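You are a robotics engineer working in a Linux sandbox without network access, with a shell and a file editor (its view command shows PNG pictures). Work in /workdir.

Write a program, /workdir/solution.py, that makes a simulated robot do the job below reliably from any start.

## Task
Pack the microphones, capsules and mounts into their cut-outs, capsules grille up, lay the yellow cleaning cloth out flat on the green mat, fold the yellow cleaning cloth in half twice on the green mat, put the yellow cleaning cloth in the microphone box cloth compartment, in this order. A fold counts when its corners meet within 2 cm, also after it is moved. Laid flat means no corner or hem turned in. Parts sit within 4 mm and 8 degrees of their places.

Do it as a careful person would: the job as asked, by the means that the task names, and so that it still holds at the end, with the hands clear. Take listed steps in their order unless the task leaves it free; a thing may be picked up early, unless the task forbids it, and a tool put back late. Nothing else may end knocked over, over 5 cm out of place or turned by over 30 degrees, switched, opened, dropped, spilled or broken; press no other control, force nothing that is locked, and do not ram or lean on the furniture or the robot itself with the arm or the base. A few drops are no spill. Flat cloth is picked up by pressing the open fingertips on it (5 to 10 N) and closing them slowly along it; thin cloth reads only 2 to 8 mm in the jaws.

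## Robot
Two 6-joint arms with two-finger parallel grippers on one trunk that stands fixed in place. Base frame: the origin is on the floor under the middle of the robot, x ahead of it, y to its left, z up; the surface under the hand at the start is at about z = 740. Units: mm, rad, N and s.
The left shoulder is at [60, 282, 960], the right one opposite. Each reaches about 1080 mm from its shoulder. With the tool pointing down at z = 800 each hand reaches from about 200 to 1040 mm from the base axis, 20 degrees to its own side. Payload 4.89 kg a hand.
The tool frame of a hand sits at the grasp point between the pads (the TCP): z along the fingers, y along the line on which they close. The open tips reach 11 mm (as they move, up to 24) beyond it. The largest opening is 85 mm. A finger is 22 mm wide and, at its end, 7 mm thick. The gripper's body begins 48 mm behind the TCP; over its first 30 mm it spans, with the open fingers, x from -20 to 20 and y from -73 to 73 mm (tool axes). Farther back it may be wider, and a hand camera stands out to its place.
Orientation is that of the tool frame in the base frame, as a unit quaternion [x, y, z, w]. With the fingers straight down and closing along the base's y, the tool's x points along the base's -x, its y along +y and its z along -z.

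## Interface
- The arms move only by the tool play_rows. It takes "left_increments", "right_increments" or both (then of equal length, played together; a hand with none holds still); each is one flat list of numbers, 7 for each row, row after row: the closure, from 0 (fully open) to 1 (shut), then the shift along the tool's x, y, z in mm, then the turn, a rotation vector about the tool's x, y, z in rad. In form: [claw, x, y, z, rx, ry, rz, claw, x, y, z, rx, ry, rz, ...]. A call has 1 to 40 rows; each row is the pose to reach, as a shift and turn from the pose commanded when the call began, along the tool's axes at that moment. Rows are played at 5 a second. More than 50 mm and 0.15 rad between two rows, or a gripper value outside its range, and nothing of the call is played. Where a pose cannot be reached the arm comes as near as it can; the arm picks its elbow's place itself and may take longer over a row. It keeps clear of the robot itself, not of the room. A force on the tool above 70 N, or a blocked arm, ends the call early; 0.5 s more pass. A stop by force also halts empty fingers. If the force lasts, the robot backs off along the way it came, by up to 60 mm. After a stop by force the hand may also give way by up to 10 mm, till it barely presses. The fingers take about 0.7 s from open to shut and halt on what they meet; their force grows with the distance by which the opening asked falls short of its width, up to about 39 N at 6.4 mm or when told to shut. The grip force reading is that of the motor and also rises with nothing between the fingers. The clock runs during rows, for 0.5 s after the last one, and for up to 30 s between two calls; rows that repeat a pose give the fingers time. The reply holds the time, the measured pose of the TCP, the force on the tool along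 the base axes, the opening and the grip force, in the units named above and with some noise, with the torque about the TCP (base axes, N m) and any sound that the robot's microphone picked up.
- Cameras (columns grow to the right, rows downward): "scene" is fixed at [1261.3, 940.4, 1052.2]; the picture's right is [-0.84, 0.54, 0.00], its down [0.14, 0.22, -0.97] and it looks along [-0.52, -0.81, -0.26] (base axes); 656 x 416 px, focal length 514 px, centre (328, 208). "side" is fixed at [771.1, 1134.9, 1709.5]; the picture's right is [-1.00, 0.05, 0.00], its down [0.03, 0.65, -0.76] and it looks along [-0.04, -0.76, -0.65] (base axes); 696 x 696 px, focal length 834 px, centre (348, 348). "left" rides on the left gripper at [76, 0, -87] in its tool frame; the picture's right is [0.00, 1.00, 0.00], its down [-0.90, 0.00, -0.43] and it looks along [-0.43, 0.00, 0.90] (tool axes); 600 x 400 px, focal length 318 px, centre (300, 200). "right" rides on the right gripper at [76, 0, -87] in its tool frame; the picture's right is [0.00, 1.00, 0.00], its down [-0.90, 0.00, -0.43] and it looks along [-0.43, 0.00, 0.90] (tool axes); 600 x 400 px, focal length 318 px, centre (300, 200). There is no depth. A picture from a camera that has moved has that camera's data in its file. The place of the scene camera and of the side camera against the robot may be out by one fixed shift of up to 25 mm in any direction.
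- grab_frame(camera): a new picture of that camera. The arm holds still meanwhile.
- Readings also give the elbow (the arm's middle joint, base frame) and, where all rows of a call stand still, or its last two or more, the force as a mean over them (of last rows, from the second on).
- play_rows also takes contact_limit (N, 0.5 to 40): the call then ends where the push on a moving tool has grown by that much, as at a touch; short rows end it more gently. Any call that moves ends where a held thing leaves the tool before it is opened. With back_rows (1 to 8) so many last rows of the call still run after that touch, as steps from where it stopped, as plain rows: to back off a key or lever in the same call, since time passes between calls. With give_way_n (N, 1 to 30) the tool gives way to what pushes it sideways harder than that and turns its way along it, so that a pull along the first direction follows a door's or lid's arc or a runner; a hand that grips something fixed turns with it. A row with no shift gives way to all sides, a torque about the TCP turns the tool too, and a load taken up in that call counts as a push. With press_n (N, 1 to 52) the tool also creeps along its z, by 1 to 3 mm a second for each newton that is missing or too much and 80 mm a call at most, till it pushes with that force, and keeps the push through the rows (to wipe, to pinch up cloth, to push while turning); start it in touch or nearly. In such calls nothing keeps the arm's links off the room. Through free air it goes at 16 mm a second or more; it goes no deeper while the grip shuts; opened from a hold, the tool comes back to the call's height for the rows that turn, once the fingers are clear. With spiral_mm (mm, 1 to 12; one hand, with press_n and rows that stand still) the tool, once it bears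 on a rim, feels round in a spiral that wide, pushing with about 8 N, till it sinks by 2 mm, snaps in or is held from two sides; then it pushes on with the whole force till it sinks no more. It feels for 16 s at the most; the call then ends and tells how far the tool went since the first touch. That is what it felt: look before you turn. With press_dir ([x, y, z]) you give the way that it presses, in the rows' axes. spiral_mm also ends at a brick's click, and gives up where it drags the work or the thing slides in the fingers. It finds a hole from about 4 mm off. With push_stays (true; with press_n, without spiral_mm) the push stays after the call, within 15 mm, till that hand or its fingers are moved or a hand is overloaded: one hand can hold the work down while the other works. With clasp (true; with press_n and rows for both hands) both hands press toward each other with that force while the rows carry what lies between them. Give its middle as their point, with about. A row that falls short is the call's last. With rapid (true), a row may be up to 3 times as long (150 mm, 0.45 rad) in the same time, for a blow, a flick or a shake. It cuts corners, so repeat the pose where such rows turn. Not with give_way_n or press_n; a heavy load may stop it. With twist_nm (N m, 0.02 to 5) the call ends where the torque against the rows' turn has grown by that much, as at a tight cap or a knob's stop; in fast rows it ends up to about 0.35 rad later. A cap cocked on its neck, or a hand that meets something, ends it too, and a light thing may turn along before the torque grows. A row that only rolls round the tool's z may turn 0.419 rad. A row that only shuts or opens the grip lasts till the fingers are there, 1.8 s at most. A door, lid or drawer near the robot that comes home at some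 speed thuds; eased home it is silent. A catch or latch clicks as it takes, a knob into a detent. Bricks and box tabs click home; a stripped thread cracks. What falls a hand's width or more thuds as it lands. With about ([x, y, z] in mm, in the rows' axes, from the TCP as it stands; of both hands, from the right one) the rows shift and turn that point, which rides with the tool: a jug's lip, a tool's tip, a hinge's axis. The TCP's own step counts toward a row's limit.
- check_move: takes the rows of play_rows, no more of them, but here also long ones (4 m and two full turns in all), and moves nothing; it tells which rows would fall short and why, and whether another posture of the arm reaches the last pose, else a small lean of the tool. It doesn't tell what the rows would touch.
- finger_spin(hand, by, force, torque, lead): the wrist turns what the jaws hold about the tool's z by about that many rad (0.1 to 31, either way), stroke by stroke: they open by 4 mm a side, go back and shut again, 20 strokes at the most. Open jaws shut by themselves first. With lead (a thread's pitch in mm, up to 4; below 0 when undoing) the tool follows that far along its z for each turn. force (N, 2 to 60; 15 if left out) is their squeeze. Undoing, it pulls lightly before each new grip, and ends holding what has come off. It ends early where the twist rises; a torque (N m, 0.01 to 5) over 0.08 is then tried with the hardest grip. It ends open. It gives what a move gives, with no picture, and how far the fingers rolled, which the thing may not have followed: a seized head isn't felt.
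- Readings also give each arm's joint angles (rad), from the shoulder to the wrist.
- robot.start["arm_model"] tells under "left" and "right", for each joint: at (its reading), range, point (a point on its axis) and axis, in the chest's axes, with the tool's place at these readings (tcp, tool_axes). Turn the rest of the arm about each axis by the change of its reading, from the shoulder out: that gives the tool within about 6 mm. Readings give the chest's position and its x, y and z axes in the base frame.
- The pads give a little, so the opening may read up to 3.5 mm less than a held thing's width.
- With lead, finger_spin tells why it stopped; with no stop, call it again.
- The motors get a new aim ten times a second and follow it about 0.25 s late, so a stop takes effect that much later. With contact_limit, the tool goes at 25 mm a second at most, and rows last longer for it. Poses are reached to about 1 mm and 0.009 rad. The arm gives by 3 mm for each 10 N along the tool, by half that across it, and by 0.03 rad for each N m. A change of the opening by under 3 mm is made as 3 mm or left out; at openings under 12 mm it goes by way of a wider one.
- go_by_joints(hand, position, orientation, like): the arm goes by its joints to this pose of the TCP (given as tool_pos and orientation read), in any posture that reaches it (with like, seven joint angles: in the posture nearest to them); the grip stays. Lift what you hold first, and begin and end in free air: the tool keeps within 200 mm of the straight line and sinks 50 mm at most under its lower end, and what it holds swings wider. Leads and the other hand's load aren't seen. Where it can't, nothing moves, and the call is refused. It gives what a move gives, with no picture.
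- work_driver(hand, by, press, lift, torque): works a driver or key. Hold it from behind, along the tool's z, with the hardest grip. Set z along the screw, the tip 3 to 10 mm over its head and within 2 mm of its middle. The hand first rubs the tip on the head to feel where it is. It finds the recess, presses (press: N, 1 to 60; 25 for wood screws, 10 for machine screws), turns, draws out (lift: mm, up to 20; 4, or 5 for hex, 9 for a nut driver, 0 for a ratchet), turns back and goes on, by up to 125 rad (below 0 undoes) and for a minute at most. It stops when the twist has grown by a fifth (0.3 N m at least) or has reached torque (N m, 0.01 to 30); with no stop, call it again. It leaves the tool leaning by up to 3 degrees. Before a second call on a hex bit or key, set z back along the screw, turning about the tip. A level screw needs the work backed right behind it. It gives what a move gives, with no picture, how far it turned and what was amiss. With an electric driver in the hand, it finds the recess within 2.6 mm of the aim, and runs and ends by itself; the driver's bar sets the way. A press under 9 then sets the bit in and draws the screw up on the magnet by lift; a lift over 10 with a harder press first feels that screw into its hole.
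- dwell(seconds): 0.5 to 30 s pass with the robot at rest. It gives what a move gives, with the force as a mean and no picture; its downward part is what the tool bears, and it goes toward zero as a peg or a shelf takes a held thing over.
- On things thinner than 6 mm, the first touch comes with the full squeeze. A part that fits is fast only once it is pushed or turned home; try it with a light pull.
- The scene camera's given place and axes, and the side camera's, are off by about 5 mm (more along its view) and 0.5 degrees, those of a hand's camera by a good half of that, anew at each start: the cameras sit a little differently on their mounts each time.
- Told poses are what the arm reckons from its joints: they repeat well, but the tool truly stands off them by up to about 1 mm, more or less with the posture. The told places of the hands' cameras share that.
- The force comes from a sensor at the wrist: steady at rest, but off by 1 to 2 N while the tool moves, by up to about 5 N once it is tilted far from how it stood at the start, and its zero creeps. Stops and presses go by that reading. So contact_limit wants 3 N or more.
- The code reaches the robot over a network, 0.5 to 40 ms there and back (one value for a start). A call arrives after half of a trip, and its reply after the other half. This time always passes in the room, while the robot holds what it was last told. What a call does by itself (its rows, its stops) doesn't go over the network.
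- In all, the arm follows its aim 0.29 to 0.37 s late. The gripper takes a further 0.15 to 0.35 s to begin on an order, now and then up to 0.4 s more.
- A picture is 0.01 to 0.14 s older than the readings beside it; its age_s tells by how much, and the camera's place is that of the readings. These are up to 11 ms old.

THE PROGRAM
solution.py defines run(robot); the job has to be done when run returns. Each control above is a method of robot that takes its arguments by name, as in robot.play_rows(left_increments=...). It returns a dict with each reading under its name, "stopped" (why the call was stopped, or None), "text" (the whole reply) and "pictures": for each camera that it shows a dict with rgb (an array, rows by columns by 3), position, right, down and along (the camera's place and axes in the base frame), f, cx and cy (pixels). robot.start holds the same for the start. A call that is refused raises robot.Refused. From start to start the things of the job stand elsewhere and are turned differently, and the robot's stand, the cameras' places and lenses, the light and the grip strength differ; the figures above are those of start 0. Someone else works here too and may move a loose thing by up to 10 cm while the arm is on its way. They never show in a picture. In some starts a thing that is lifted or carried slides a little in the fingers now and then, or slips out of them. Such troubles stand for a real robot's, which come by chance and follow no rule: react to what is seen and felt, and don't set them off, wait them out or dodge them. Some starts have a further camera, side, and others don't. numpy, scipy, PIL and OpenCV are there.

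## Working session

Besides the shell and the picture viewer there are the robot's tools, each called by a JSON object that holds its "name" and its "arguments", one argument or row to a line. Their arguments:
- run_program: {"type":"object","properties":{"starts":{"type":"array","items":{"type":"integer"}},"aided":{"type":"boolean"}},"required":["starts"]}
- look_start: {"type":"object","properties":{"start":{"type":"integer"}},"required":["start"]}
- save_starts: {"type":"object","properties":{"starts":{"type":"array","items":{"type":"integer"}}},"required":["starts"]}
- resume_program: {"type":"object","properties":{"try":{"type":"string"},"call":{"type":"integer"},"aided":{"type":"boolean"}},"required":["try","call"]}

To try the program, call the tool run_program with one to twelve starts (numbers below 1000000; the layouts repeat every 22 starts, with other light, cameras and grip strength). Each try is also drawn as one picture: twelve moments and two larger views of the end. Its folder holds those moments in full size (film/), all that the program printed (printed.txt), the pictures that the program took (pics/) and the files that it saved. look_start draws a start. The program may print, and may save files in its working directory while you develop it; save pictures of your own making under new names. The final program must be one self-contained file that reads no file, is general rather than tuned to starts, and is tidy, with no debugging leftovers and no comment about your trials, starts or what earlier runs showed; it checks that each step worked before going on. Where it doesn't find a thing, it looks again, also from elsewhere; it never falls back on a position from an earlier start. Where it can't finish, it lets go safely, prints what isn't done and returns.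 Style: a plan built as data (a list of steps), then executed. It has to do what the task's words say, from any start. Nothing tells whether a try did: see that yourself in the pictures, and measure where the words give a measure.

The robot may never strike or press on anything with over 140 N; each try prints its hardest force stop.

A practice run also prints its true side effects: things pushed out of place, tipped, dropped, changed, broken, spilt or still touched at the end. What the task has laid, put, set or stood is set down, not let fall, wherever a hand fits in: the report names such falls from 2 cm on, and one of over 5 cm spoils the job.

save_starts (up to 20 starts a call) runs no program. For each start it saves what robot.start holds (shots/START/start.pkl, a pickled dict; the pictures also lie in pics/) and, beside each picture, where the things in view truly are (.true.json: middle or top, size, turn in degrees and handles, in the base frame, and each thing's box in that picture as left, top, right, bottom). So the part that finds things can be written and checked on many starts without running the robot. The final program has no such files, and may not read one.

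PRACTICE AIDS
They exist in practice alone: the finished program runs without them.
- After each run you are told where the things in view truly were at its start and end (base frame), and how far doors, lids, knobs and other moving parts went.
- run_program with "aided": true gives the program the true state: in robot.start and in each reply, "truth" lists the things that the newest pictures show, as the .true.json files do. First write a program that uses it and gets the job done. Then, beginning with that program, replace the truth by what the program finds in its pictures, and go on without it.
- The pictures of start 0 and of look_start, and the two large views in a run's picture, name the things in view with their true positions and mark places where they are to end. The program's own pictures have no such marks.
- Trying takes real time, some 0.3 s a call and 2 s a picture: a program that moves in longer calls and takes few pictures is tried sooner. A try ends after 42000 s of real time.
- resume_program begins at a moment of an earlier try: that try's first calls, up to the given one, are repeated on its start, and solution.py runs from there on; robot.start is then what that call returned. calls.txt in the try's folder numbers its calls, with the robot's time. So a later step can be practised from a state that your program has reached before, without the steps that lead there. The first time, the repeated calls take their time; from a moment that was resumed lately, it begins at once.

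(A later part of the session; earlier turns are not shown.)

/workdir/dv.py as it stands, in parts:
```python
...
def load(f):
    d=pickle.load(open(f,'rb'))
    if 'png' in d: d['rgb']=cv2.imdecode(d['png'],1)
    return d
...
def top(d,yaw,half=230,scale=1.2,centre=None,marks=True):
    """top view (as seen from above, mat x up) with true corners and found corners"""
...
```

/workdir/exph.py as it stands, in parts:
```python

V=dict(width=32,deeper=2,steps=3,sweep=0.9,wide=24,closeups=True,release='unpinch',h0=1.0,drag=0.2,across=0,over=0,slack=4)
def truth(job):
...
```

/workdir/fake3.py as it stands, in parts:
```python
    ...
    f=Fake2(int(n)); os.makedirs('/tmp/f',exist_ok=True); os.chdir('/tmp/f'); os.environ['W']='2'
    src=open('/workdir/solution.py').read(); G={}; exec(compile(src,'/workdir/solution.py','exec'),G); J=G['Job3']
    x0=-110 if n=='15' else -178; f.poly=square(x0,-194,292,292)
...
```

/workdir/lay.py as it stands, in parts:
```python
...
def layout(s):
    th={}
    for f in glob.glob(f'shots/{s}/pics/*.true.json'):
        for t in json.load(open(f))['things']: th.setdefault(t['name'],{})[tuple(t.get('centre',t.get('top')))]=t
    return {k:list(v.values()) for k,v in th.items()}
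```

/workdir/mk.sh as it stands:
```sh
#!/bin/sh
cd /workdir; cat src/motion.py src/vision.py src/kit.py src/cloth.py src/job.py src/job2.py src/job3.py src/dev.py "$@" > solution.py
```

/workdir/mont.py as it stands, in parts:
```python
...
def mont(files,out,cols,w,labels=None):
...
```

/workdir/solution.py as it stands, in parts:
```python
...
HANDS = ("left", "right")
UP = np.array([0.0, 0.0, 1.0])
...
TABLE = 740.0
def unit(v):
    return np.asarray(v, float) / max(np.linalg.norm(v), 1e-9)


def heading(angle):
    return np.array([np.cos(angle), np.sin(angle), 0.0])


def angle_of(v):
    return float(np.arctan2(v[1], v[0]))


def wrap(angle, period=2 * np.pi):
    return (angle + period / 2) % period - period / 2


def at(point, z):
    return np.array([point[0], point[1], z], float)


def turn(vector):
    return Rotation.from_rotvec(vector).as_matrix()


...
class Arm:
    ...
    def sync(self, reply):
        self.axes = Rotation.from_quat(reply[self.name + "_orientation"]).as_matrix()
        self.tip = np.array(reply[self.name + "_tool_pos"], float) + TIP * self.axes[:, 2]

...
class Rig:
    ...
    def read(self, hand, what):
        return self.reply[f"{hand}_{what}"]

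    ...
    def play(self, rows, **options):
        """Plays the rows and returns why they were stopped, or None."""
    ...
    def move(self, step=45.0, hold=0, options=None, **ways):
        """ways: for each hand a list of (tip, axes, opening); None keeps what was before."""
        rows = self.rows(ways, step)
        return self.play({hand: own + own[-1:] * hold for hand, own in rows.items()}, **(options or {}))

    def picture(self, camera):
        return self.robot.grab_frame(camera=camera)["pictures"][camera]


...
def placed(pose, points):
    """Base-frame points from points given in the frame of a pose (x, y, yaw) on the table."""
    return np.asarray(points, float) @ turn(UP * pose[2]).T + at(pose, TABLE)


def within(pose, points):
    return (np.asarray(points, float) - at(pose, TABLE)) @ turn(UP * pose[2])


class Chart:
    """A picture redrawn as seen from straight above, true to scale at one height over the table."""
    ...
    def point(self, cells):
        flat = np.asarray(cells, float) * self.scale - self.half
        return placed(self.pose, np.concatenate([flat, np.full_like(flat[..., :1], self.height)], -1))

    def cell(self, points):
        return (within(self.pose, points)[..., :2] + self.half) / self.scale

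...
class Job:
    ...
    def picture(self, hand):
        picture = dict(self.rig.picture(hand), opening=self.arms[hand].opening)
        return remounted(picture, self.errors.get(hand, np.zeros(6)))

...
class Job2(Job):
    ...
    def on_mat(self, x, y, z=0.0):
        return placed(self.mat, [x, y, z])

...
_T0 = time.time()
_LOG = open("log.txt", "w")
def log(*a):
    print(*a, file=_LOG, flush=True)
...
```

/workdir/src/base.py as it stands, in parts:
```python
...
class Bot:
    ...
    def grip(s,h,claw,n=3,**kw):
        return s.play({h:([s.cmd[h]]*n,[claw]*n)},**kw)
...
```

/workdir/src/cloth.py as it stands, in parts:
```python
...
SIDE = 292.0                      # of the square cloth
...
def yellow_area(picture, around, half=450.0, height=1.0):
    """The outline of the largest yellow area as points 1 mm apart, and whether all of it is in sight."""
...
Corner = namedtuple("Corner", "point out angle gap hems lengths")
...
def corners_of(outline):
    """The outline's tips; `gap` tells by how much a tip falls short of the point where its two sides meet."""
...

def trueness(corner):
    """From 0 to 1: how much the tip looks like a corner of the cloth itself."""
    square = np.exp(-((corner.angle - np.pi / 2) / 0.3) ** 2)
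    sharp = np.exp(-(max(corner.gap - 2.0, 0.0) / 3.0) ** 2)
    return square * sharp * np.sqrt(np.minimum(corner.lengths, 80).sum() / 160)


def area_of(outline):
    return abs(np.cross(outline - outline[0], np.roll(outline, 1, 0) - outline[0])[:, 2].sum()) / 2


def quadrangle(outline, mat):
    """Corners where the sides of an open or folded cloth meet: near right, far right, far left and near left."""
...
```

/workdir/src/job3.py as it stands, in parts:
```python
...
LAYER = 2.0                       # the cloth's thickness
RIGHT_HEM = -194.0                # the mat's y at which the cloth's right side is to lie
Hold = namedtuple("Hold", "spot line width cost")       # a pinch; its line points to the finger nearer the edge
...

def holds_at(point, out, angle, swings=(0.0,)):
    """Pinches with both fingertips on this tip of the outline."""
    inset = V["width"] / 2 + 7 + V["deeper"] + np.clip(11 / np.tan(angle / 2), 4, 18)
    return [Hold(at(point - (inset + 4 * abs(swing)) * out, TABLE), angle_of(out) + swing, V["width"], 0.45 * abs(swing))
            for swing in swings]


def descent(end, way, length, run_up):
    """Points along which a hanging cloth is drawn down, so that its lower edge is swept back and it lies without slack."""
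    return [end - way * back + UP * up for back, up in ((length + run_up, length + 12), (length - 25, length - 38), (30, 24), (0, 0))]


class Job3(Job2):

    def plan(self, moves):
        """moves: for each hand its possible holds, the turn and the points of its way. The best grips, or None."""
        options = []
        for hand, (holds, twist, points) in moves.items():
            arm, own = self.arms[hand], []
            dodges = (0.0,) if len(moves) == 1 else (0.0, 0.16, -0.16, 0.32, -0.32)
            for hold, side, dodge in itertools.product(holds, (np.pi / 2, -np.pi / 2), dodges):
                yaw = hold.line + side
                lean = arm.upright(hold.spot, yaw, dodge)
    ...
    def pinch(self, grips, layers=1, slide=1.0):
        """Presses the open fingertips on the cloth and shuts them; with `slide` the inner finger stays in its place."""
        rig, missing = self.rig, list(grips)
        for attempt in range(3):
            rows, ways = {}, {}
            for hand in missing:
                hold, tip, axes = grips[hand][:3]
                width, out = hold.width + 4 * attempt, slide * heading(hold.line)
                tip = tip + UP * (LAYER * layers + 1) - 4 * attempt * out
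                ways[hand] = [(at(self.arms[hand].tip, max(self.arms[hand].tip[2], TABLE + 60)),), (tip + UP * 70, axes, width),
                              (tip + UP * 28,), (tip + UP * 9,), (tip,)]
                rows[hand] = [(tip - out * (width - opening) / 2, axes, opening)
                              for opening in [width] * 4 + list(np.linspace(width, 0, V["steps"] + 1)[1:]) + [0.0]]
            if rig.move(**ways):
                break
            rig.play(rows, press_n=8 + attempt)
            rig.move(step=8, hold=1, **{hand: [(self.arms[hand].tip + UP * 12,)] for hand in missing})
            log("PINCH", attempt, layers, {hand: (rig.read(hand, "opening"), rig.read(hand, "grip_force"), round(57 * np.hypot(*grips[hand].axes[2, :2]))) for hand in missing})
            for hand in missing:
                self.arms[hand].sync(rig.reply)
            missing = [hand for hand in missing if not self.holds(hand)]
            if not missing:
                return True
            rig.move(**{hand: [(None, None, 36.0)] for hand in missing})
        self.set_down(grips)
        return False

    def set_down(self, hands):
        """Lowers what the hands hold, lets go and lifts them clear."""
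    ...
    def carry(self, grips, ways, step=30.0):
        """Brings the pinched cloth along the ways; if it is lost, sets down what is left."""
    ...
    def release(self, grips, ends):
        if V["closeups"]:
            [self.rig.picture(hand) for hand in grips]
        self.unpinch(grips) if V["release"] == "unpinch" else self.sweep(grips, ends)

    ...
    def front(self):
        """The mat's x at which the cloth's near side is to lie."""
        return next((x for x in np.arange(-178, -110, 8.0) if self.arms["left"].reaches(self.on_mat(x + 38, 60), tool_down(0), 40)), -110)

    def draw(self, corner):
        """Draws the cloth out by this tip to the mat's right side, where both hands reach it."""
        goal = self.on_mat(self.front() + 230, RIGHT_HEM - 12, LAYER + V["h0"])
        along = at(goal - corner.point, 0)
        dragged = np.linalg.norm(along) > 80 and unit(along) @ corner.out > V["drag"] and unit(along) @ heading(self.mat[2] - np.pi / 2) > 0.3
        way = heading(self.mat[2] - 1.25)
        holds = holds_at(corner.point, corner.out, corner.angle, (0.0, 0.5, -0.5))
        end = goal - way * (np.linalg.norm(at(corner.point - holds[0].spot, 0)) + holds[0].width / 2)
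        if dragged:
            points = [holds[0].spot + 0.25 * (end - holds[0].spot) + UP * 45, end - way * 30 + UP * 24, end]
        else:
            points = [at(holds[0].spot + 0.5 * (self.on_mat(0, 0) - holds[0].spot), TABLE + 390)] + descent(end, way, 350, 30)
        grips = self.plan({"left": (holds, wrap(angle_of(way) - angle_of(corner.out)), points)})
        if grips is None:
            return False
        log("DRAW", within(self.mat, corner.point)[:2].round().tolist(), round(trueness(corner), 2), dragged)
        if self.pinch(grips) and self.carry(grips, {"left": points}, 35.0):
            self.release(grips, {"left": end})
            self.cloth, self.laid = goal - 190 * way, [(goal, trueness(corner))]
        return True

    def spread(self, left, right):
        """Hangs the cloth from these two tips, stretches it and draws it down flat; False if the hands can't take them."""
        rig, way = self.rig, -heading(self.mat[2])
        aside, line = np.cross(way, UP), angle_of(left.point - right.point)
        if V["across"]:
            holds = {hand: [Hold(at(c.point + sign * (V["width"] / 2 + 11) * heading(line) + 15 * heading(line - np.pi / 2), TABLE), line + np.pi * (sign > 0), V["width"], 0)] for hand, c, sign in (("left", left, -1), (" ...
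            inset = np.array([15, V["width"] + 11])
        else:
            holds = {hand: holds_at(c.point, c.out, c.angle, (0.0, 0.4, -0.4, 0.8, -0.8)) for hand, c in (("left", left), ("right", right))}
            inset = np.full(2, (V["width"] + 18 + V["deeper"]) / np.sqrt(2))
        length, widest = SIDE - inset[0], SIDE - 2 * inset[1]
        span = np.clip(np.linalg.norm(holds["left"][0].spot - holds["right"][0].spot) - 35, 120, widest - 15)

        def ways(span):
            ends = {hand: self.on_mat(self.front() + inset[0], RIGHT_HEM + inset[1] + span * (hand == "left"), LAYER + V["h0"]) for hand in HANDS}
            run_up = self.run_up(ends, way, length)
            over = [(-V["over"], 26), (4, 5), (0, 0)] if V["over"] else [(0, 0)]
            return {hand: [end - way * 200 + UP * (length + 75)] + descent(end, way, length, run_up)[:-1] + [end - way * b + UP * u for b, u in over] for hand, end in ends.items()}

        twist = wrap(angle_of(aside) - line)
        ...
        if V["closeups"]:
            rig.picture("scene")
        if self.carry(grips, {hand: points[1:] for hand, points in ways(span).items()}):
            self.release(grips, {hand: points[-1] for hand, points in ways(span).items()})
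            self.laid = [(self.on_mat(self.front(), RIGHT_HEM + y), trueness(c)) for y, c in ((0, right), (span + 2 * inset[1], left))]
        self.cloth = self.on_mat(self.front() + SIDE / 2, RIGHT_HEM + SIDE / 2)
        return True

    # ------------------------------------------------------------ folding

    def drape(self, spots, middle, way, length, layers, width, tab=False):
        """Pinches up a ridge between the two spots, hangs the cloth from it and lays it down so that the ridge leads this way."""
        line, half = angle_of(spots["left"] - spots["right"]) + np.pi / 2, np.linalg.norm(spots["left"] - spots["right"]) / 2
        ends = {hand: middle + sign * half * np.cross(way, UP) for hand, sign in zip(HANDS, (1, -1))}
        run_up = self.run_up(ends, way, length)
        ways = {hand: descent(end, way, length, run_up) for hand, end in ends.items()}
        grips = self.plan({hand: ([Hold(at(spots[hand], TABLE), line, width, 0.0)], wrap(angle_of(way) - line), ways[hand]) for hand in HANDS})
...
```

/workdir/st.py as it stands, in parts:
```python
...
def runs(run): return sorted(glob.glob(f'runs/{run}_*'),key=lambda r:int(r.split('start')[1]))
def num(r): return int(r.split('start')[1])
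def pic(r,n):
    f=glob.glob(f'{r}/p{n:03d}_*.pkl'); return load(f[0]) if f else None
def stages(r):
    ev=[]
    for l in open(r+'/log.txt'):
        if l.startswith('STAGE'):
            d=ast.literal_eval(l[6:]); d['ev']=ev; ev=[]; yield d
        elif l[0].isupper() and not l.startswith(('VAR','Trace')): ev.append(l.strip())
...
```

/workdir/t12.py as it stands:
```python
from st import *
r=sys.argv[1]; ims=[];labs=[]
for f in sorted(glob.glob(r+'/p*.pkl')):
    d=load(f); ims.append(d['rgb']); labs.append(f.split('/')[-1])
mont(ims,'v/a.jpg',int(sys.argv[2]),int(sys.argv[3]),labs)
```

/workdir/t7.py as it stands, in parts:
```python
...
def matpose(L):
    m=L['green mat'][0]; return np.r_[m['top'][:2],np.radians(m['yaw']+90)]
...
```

```bash
cd /workdir; python t12.py runs/016_start7 4 480; cut -c1-250 runs/016_start7/log.txt; cat runs/016_start7/printed.txt
```

```text
  #1 t=214.2 n=4 l [774.9, 292.7, 1186.2] F[0.3, 0.2, -0.3] o84.7 g0.1
  #2 pic p001 left [[785, 502, 741], [570, 309, 741], [761, 94, 741], [937, 292, 741]] 0.97 747.0
STAGE {'name': 'start', 'pic': 1, 't': 214.2, 'true': [[-200.0, 115.0, 1.0], [-216.0, -173.0, 1.0], [71.0, -190.0, 1.0], [56.0, 74.0, 1.0]], 'open': 0.97, 'top': 7.0, 'area': 1.005, 'quad': [[-214.0, -182.0], [76.0, -192.0], [86.0, 105.0], [-206.0, 1
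SPREAD [([-213.0, -181.0], 0.11, 0), ([75.0, -192.0], 0.27, 0)]
  #3 t=221.8 n=27 l [601.3, 300.4, 766.9] F[-0.4, 0.4, -0.2] o31.9 g0.0 r [763.4, 127.6, 766.5] F[-0.6, 0.3, 0.2] o31.2 g0.1
  #4 t=224.9 n=8 l [617.7, 299.9, 765.2] F[-1.8, -0.1, 8.2] o2.4 g5.4 r [764.9, 142.3, 765.4] F[0.9, -1.8, 7.9] o1.5 g0.7
  #5 t=226.8 n=3 l [617.3, 300.0, 773.8] F[-0.5, 0.8, -0.6] o2.4 g4.1 r [764.1, 142.5, 772.6] F[-0.7, -0.2, -0.5] o0.0 g30.6
PINCH 0 1 {'left': (2.4, 4.1, 0), 'right': (0.0, 30.6, 0)}
  #6 t=228.3 n=1 r [764.1, 142.5, 772.7] F[-0.9, 0.0, -0.5] o36.1 g0.0
  #7 t=230.2 n=6 r [764.4, 131.1, 766.5] F[0.4, 1.1, 0.7] o36.1 g0.1
  #8 t=232.7 n=8 r [765.4, 149.0, 765.3] F[1.8, 0.0, 7.7] o0.0 g30.7
  #9 t=234.0 n=3 r [765.1, 149.0, 772.0] F[-0.1, -0.1, -0.7] o0.0 g30.7
PINCH 1 1 {'right': (0.0, 30.7, 0)}
  #10 t=235.5 n=1 r [765.0, 149.0, 772.1] F[-0.1, 0.4, -0.6] o36.1 g0.0
  #11 t=237.3 n=6 r [764.1, 134.1, 766.6] F[-0.5, 0.4, 0.1] o40.0 g0.0
  #12 t=240.4 n=8 r [765.9, 154.7, 765.4] F[-0.9, -0.1, 12.3] o2.0 g5.5
  #13 t=241.7 n=3 r [764.7, 153.7, 770.2] F[-0.1, 0.0, -1.4] o2.0 g5.4
PINCH 2 1 {'right': (2.0, 5.4, 0)}
  #14 t=242.9 n=3 l [616.8, 300.0, 863.9] F[0.3, 0.4, -0.2] o2.4 g4.8 r [764.0, 154.3, 860.0] F[-0.5, 0.7, -0.8] o2.0 g5.9
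  #15 t=246.2 n=13 l [915.3, 270.3, 1097.8] F[-1.1, -0.5, -1.4] o2.4 g4.4 r [770.5, 123.8, 1099.9] F[-0.1, 0.7, -0.4] o2.0 g5.3
  #16 t=248.5 n=12 l [930.8, 286.9, 1097.2] F[-1.2, -1.9, -0.3] o2.4 g5.2 stopped in row 9 (left hand): the force on the tool changed by as much as was asked; the commanded pose now lies on the row's line, as far along as th
WIDTH 221 218 True [2.4, 2.0] [-1.2, -1.9, -0.3]
  #17 pic p002 scene [[933, 318, 831], [947, 303, 1068], [765, 122, 1065], [764, 124, 848]] 0.14 1091.0
  #18 t=253.8 n=22 l [793.9, 423.3, 766.2] F[-1.0, -1.0, 2.4] o2.4 g4.5 r [633.8, 267.5, 767.4] F[1.2, 2.0, 0.6] o2.0 g5.1
  #19 pic p003 left [[1000, 255, 741], [805, 442, 741], [621, 255, 740], [792, 94, 741]] 0.94 756.0
  #20 pic p004 right [[1000, 255, 741], [805, 442, 741], [621, 255, 740], [792, 94, 741]] 0.94 756.0
  #21 t=258.2 n=15 l [794.1, 451.5, 760.3] F[-0.6, 0.0, 2.9] o57.6 g0.3 r [605.7, 267.8, 760.8] F[-0.2, -0.1, 3.1] o57.2 g0.2
UNPINCH None
  #22 t=259.7 n=4 l [793.8, 451.2, 829.7] F[-0.3, 0.1, -0.3] o57.2 g0.1 r [606.1, 267.0, 829.7] F[0.2, 0.3, -1.3] o57.2 g0.1
  #23 t=264.2 n=19 l [774.2, 278.9, 1184.1] F[-0.7, 0.5, 0.2] o85.1 g0.1 r [397.8, -376.7, 1065.2] F[-0.4, 0.6, -0.2] o85.1 g0.1
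  #24 pic p005 left [[1000, 264, 741], [795, 477, 741], [593, 270, 744], [793, 99, 741]] 0.98 748.0
STAGE {'name': 'diag', 'pic': 5, 't': 264.2, 'true': [[120.0, 99.0, 1.0], [-175.0, 105.0, 1.0], [-172.0, -185.0, 4.0], [91.0, -164.0, 1.0]], 'open': 0.98, 'top': 8.0, 'area': 1.024, 'quad': [[-171.0, -192.0], [123.0, -192.0], [123.0, 105.0], [-175.0,
  #25 t=267.7 n=13 l [794.8, 89.3, 769.5] F[-0.1, 0.2, 0.4] o0.0 g27.8
  #26 t=270.7 n=12 l [796.1, 121.5, 765.6] F[-0.3, -0.8, 4.0] o0.0 g28.6
  #27 t=272.2 n=4 l [795.8, 121.9, 843.9] F[-0.3, -0.3, -0.4] o85.1 g0.0
  #28 pic p006 left [[1000, 264, 741], [795, 477, 741], [593, 270, 744], [794, 108, 741]] 0.96 750.0
STAGE {'name': 'stroke', 'pic': 6, 't': 272.2, 'true': [[120.0, 99.0, 1.0], [-175.0, 105.0, 1.0], [-172.0, -185.0, 4.0], [85.0, -157.0, 1.0]], 'open': 0.96, 'top': 10.0}
  #29 t=275.1 n=11 l [769.2, 294.7, 1185.1] F[0.0, 0.4, -0.3] o85.1 g0.1
  #30 pic p007 left [[1000, 264, 741], [795, 477, 741], [593, 270, 744], [794, 108, 741]] 0.96 750.0
STAGE {'name': 'stroked', 'pic': 7, 't': 275.1, 'true': [[120.0, 99.0, 1.0], [-175.0, 105.0, 1.0], [-172.0, -185.0, 4.0], [85.0, -157.0, 1.0]], 'open': 0.96, 'top': 10.0, 'area': 1.013, 'quad': [[-171.0, -194.0], [120.0, -188.0], [123.0, 105.0], [-17
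  #31 t=278.6 n=13 l [795.7, 139.2, 766.5] F[-0.2, 0.2, -0.4] o31.9 g0.0
  #32 t=280.9 n=8 l [796.6, 155.4, 765.1] F[0.3, -1.4, 7.2] o1.5 g38.1
  #33 t=282.2 n=3 l [795.7, 155.9, 772.2] F[-0.4, 0.3, -0.1] o1.5 g38.4
PINCH 0 1 {'left': (1.5, 38.4, 0)}
  #34 t=283.8 n=5 l [796.0, 156.7, 817.6] F[-0.1, -0.1, -0.4] o1.5 g37.7
  #35 pic p008 left [[999, 263, 741], [795, 476, 741], [593, 269, 744], [792, 162, 755]] 0.89 804.0
  #36 pic p009 scene [[999, 263, 741], [795, 476, 741], [593, 269, 744], [792, 162, 755]] 0.89 804.0
STAGE {'name': 'up', 'pic': 9, 't': 283.8, 'true': [[120.0, 98.0, 1.0], [-175.0, 104.0, 1.0], [-171.0, -185.0, 4.0], [45.0, -120.0, 15.0]], 'open': 0.89, 'top': 64.0}
  #37 t=286.0 n=7 l [796.7, 146.9, 786.9] F[-0.1, -1.5, 0.8] o1.5 g37.7
  #38 pic p010 left [[999, 251, 741], [794, 462, 741], [595, 258, 744], [793, 128, 741]] 0.9 775.0
  #39 pic p011 scene [[999, 251, 741], [794, 462, 741], [595, 258, 744], [793, 128, 741]] 0.9 775.0
STAGE {'name': 'tilted', 'pic': 11, 't': 286.0, 'true': [[129.0, 89.0, 1.0], [-165.0, 93.0, 1.0], [-162.0, -192.0, 4.0], [70.0, -144.0, 1.0]], 'open': 0.9, 'top': 35.0}
  #40 t=289.6 n=14 l [796.3, 156.4, 767.0] F[-0.5, 0.4, 0.1] o1.5 g37.7
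  #41 pic p012 left [[999, 251, 741], [794, 462, 741], [594, 259, 744], [793, 134, 741]] 0.88 768.0
STAGE {'name': 'down', 'pic': 12, 't': 289.6, 'true': [[129.0, 89.0, 1.0], [-165.0, 93.0, 1.0], [-163.0, -192.0, 4.0], [66.0, -139.0, 1.0]], 'open': 0.88, 'top': 28.0}
  #42 t=293.3 n=15 l [796.4, 128.8, 761.2] F[0.5, 2.3, 4.4] o54.8 g0.8
UNPINCH None
  #43 t=295.4 n=4 l [796.4, 128.4, 830.0] F[-0.1, -0.2, -0.6] o57.2 g0.2
  #44 t=298.3 n=11 l [770.8, 297.0, 1186.1] F[-0.4, -0.1, -0.5] o85.1 g0.0
  #45 pic p013 left [[999, 199, 741], [796, 409, 741], [595, 209, 744], [793, 81, 741]] 0.9 769.0
STAGE {'name': 'ears', 'pic': 13, 't': 298.3, 'true': [[165.0, 52.0, 1.0], [-127.0, 57.0, 1.0], [-127.0, -226.0, 4.0], [103.0, -177.0, 1.0]], 'open': 0.9, 'top': 29.0, 'area': 0.948, 'quad': [[-126.0, -247.0], [147.0, -211.0], [177.0, 60.0], [-128.0,
  #46 t=300.3 n=5 l [772.9, 251.4, 1187.2] F[-0.7, 0.3, -0.3] o85.1 g0.0
  #47 pic p014 left [[999, 199, 741], [796, 409, 741], [595, 209, 744], [793, 81, 741]] 0.9 769.0
STAGE {'name': 'across', 'pic': 14, 't': 300.3, 'true': [[165.0, 52.0, 1.0], [-127.0, 57.0, 1.0], [-127.0, -226.0, 4.0], [103.0, -177.0, 1.0]], 'open': 0.9, 'top': 29.0, 'area': 0.944, 'quad': [[-127.0, -245.0], [144.0, -209.0], [179.0, 59.0], [-128.
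DRAPE 75 False
  #48 t=302.1 n=5 l [732.1, 220.6, 1186.6] F[-0.3, 0.6, 0.8] o85.1 g0.1
  #49 pic p015 left [[999, 199, 741], [796, 409, 741], [595, 209, 744], [793, 81, 741]] 0.9 769.0
STAGE {'name': 'fold1', 'pic': 15, 't': 302.1, 'true': [[165.0, 52.0, 1.0], [-127.0, 57.0, 1.0], [-127.0, -226.0, 4.0], [103.0, -177.0, 1.0]], 'open': 0.9, 'top': 29.0, 'area': 0.941, 'quad': [[-128.0, -246.0], [144.0, -204.0], [179.0, 60.0], [-127.0
DRAPE 75 False
  #50 t=303.9 n=4 l [739.1, 214.6, 1185.7] F[-0.1, 0.3, -1.0] o85.1 g0.0
  #51 pic p016 left [[999, 199, 741], [796, 409, 741], [595, 209, 744], [793, 81, 741]] 0.9 769.0
STAGE {'name': 'fold2', 'pic': 16, 't': 303.9, 'true': [[165.0, 52.0, 1.0], [-127.0, 57.0, 1.0], [-127.0, -226.0, 4.0], [103.0, -177.0, 1.0]], 'open': 0.9, 'top': 29.0, 'area': 0.94, 'quad': [[-128.0, -247.0], [144.0, -204.0], [178.0, 59.0], [-127.0,
  #52 t=306.8 n=10 l [823.6, 208.7, 925.4] F[-0.9, 0.1, -0.5] o85.1 g0.0
  #53 pic p017 left [[999, 199, 741], [796, 409, 741], [595, 209, 744], [793, 81, 741]] 0.9 769.0
DRAPE 75 False
  #54 t=309.6 n=10 l [703.6, 249.4, 1186.0] F[-0.4, 0.6, 0.3] o85.1 g0.0
  #55 pic p018 left [[999, 199, 741], [796, 409, 741], [595, 209, 744], [793, 81, 741]] 0.9 769.0
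STAGE {'name': 'carried', 'pic': 18, 't': 309.6, 'true': [[165.0, 52.0, 1.0], [-127.0, 57.0, 1.0], [-127.0, -226.0, 4.0], [103.0, -177.0, 1.0]], 'open': 0.9, 'top': 29.0, 'area': 0.943, 'quad': [[-127.0, -246.0], [147.0, -205.0], [177.0, 59.0], [-127
  #56 t=312.4 n=10 l [824.0, 210.1, 924.9] F[0.0, 0.7, -0.2] o85.1 g0.1
  #57 pic p019 left [[999, 199, 741], [796, 409, 741], [595, 209, 744], [793, 81, 741]] 0.9 769.0
```

View /workdir/v/a.jpg

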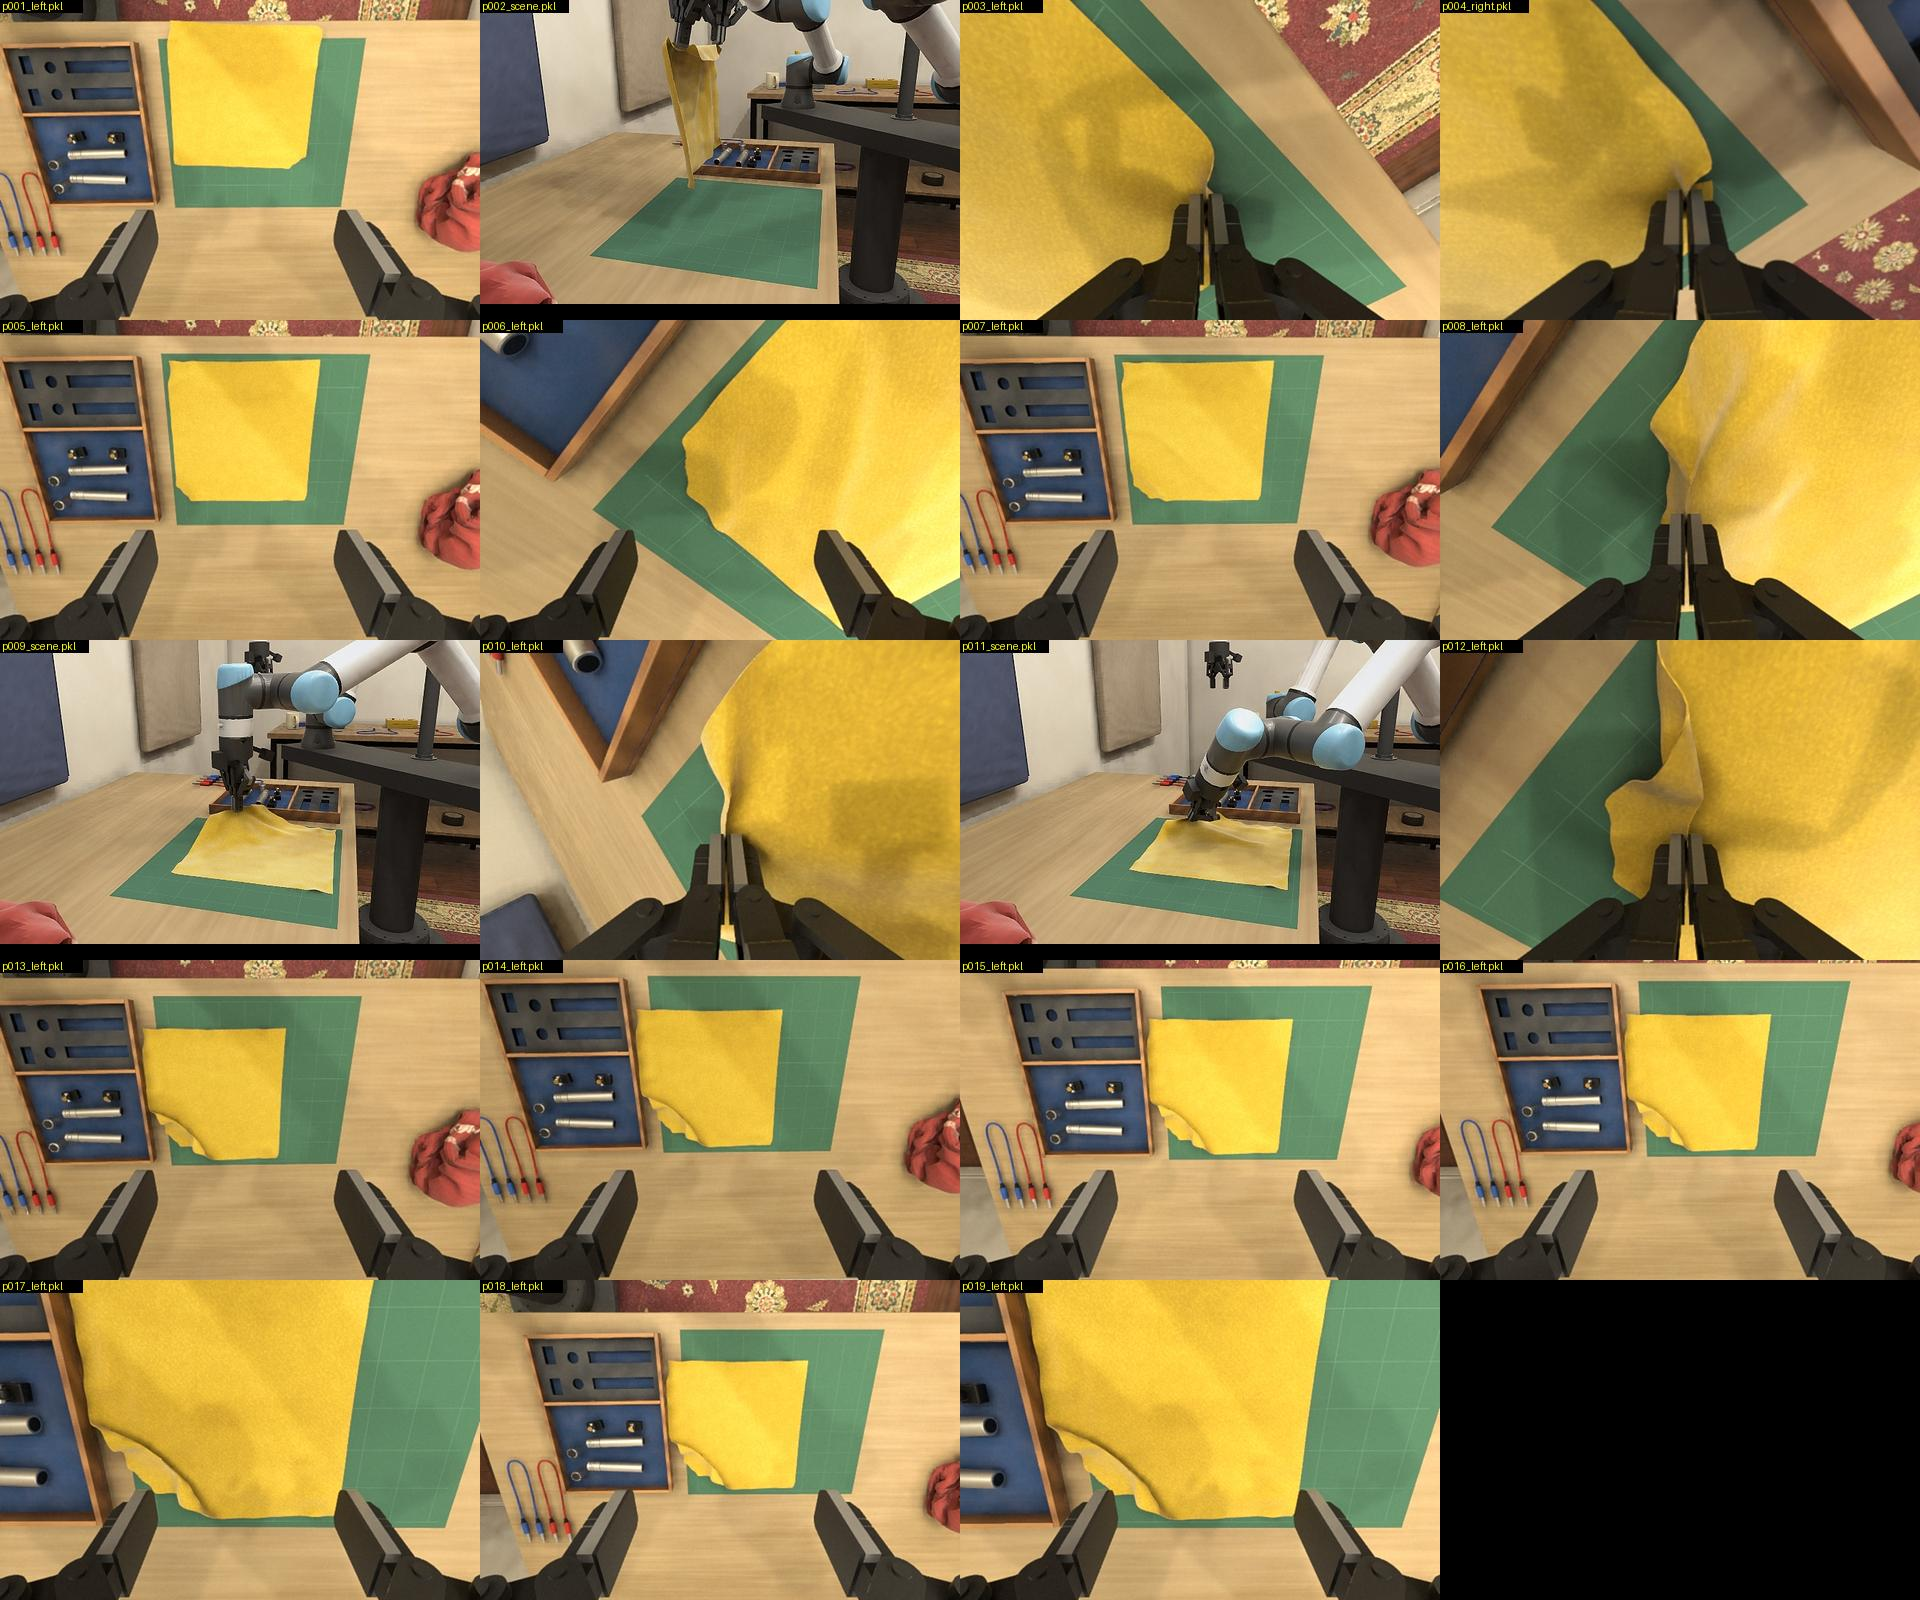

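```bash
cd /workdir
python - <<'E'
s=open('src/job3.py').read()
a=s.index("def holds_at("); b=s.index("def descent(")
s=s[:a]+'''def holds_at(corner, wish):
    """Pinches with both fingertips on this tip of the outline; best is a closing line turned by `wish` from its middle."""
    half, holds = np.clip(corner.angle / 2, 0.55, 0.95), []
    normals = np.array([heading(angle_of(corner.out) + sign * (np.pi / 2 - half)) for sign in (1, -1)])
    for swing in np.radians([-45, -22, 0, 22, 45]):
        line = angle_of(corner.out) + swing
        insets = (V["width"] / 2 + 7) * abs(normals @ heading(line)) + 11 * abs(normals @ heading(line + np.pi / 2)) + V["deeper"]
        spot = corner.point[:2] - np.linalg.solve(normals[:, :2], insets)
        holds.append(Hold(at(spot, TABLE), line, V["width"], 0.6 * abs(swing - wish)))
    return sorted(holds, key=lambda hold: hold.cost)


def inset(corner, hold, twist):
    """From the tip to the finger that stays, when both are turned so far."""
    return turn(UP * twist) @ at(hold.spot - hold.width / 2 * heading(hold.line) - corner.point, 0)


'''+s[b:]
a=s.index("    def draw(self"); b=s.index("    # ------------------------------------------------------------ folding")
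s=s[:a]+'''    def draw(self, corner):
        """Draws the cloth out by this tip to the mat's right side, where both hands reach it."""
        goal, way = self.on_mat(self.front() + 230, RIGHT_HEM - 12, LAYER + V["h0"]), heading(self.mat[2] - 1.25)
        along = at(goal - corner.point, 0)
        dragged = np.linalg.norm(along) > 80 and unit(along) @ corner.out > V["drag"] and unit(along) @ way > 0.4
        holds, twist = holds_at(corner, V["wish1"]), wrap(angle_of(way) - angle_of(corner.out))

        def points(hold):
            end = goal + inset(corner, hold, twist)
            if dragged:
                return [hold.spot + 0.25 * (end - hold.spot) + UP * 45, end - way * 30 + UP * 24, end]
            return [at((hold.spot + self.on_mat(-60, 0)) / 2, TABLE + 390)] + descent(end, way, 340, 25)

        grips = self.plan({"left": (holds, twist, points(holds[0]))})
        if grips is None:
            return False
        log("DRAW", within(self.mat, corner.point)[:2].round().tolist(), round(trueness(corner), 2), dragged)
        way = points(grips["left"].hold)
        if self.pinch(grips) and self.carry(grips, {"left": way}, 35.0):
            self.release(grips, {"left": way[-1]})
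            self.cloth, self.laid = (goal + self.on_mat(-60, 150)) / 2, [(goal, trueness(corner))]
        return True

    def spread(self, left, right):
        """Hangs the cloth from these two tips, stretches it and draws it down flat; False if the hands can't take them."""
        rig, way, corners = self.rig, -heading(self.mat[2]), {"left": left, "right": right}
        aside = np.cross(way, UP)
        twist = wrap(angle_of(aside) - angle_of(left.point - right.point))
        holds = {"left": holds_at(left, -V["wish"]), "right": holds_at(right, V["wish"])}

        def ways(holds, span):
            insets = {hand: inset(corners[hand], holds[hand], twist) for hand in HANDS}
            back = {hand: np.clip(-way @ insets[hand], 10, 45) for hand in HANDS}
            y = RIGHT_HEM + np.clip(aside @ insets["right"], 25, 45)
            ends = {hand: self.on_mat(self.front() + back[hand], y + span * (hand == "left"), LAYER + V["h0"]) for hand in HANDS}
            length = SIDE - np.mean(list(back.values()))
            run_up = self.run_up(ends, way, length)
            return {hand: [end - way * 200 + UP * (length + 65)] + descent(end, way, length, run_up) for hand, end in ends.items()}

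        span = np.clip(np.linalg.norm(left.point - right.point) - 90, 120, SIDE - 105)
        points = ways({hand: own[0] for hand, own in holds.items()}, span)
        grips = self.plan({hand: (holds[hand], twist, points[hand]) for hand in HANDS})
        if grips is None:
            return False
        log("SPREAD", [(within(self.mat, c.point)[:2].round().tolist(), round(trueness(c), 2), round(np.degrees(wrap(grips[h].hold.line - angle_of(c.out))))) for h, c in corners.items()])
        holds = {hand: grip.hold for hand, grip in grips.items()}
        if not self.pinch(grips):
            return True
        if rig.move(step=35, **{hand: [(self.arms[hand].tip + UP * 90,)] for hand in HANDS}) and self.set_down(HANDS) is None:
            return True
        if not self.carry(grips, {hand: points[:1] for hand, points in ways(holds, span).items()}, 35.0):
            return True
        taut = rig.move(step=4, options={"contact_limit": 3}, left=[(ways(holds, SIDE - 45)["left"][0],)])
        for hand in HANDS:
            self.arms[hand].sync(rig.reply)
        span = aside @ (self.arms["left"].tip - self.arms["right"].tip) - V["slack"]
        log("WIDTH", round(span), bool(taut), [rig.read(hand, "opening") for hand in HANDS], rig.read("left", "force"))
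        if V["closeups"]:
            rig.picture("scene")
        points = ways(holds, span)
        if self.carry(grips, {hand: own[1:] for hand, own in points.items()}):
            self.release(grips, {hand: own[-1] for hand, own in points.items()})
            self.laid = [(points[hand][-1] - inset(corners[hand], holds[hand], twist), trueness(corners[hand])) for hand in HANDS]
        self.cloth = self.on_mat(self.front() + SIDE / 2, RIGHT_HEM + SIDE / 2)
        return True

    def sureness(self, corner):
        """From 0 to 1: how sure it is that this tip is a corner, from its looks or from those that it had before it was laid."""
        return max([trueness(corner)] + [0.8 * was for point, was in self.laid if np.linalg.norm((point - corner.point)[:2]) < 30])

    def openings(self, outline, random):
        """What could be done to open the cloth further, as (worth, step, tips), the most promising first."""
        corners, found = corners_of(outline), []
        if area_of(outline) > 0.85 * SIDE ** 2:
            near, far = (corner._replace(point=corner.point - max(corner.gap - 5, 0) * corner.out) for corner in quadrangle(outline, self.mat)[:2])
            if abs(np.linalg.norm(near.point - far.point) - SIDE) < 45:
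                found.append((9.0, self.spread, (near, far)))
        for corner in corners:
            start = np.linalg.norm(outline - corner.point, axis=1).argmin()
            clockwise = np.roll(outline, -start - 1, 0)[::-1]
            best = 0.0
            for other in corners + [edge_point(clockwise, 200.0)]:
                chord = other.point - corner.point
                edge = clockwise[:np.linalg.norm(clockwise - other.point, axis=1).argmin() + 1]
                length, aside = np.linalg.norm(chord), np.cross(unit(chord), UP)
                if not 150 < length < SIDE + 20 or np.mean((outline - corner.point) @ aside > 0) < 0.6:
                    continue
                straight = np.exp(-(abs((edge - corner.point) @ aside).max() / 14) ** 2)
                worth = self.sureness(other) + 0.7 * straight * length / SIDE + 0.7 * straight * (length > SIDE - 30) + 0.2 * length / SIDE
                found.append((self.sureness(corner) + worth + 0.2 * random.random(), self.spread, (other, corner)))
                best = max(best, worth)
            found.append((self.sureness(corner) + 0.5 * best - 0.1 + 0.2 * random.random(), self.draw, (corner,)))
        return sorted(found, key=lambda move: -move[0])

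'''+s[b:]
s=s.replace("class Job3(Job2):\n","class Job3(Job2):\n    laid = []\n")
s=s.replace('''            rig.play(rows, press_n=8 + attempt)
''','''            if V["torque"]:
                rig.play({hand: own[:5] for hand, own in rows.items()}, press_n=V["force"] + attempt, push_stays=True)
                log("TORQUE", {hand: (rig.read(hand, "force")[2], round(float(np.array(rig.read(hand, "ft_torque")) @ heading(grips[hand].hold.line + np.pi / 2)), 3)) for hand in missing})
                rows = {hand: [(at(tip, self.arms[hand].tip[2]), axes, o) for tip, axes, o in own[3:]] for hand, own in rows.items()}
            rig.play(rows, press_n=V["force"] + attempt)
''').replace("[width] * 4 + list","[width] * 5 + list")
open('src/job3.py','w').write(s)
c=open('src/cloth.py').read()
if 'def edge_point' not in c:
  c=c.replace('def trueness(corner):','''def edge_point(clockwise, distance):
    """The first point of the outline that lies so far from its beginning, as a tip that is no corner."""
    index = int(np.argmax(np.linalg.norm(clockwise - clockwise[0], axis=1) > distance))
    along = unit(clockwise[(index + 15) % len(clockwise)] - clockwise[index - 15])
    return Corner(clockwise[index], np.cross(UP, along), np.pi, 0.0, (-along, along), (0.0, 0.0))


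def trueness(corner):''')
open('src/cloth.py','w').write(c)
h=open('exph.py').read()
h=h.replace("deeper=2,","deeper=3,wish=0.785,wish1=0.0,force=8,torque=True,").replace("steps=3","steps=6")
open('exph.py','w').write(h)
E
cat > t13.py <<'E'
# policy on the stage pictures of a run: draw the chosen move
from st import *
import types
G={}; exec(compile(open('solution.py').read().replace('open("log.txt", "w")','open("/tmp/l.txt","w")'),'s','exec'),G)
ims=[];labs=[]
for r in runs(sys.argv[1]):
    s=num(r); L=layout(s%22); m=matpose(L); st=pickle.load(open(f'shots/{s%22}/start.pkl','rb'))
    j=G['Job3'](types.SimpleNamespace(start=st)); j.mat=m; j.box=np.r_[placed(m,[0,-430,0])[:2],m[2]]
    chosen=[]
    def pinch(g,*a): chosen.append(g); return False
    j.pinch=pinch
    for k,d in enumerate(stages(r)):
        if k>int(sys.argv[2]): break
        p=pic(r,d['pic']); c=placed(m,[-10,30 if k else 200,0]); im=top(p,m[2],300,1.5,c); o,_=yellow_area(p,c)
        ch=Chart(p,np.r_[c[:2],m[2]],300,1,1.5); n=len(im); px=lambda q: tuple(int(round(v)) for v in (n-1-ch.cell(np.array(q,float)))[::-1])
        w=-1
        for w,f,t in j.openings(o,np.random.default_rng(k)):
            if f(*t):
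                for h,g in chosen[-1].items():
                    l=heading(g.hold.line)*g.hold.width/2; cv2.line(im,px(g.hold.spot-l),px(g.hold.spot+l),(0,0,0) if h=='left' else (200,0,200),4)
                break
        else: w=-1
        ims.append(im); labs.append(f'{s}/{k} {w:.1f}')
mont(ims,'v/a.jpg',8,245,labs)
E
./mk.sh exph.py exp12.py; time python t13.py 013 4
```

```text
real	1m15.540s
user	1m14.282s
sys	0m1.825s
```

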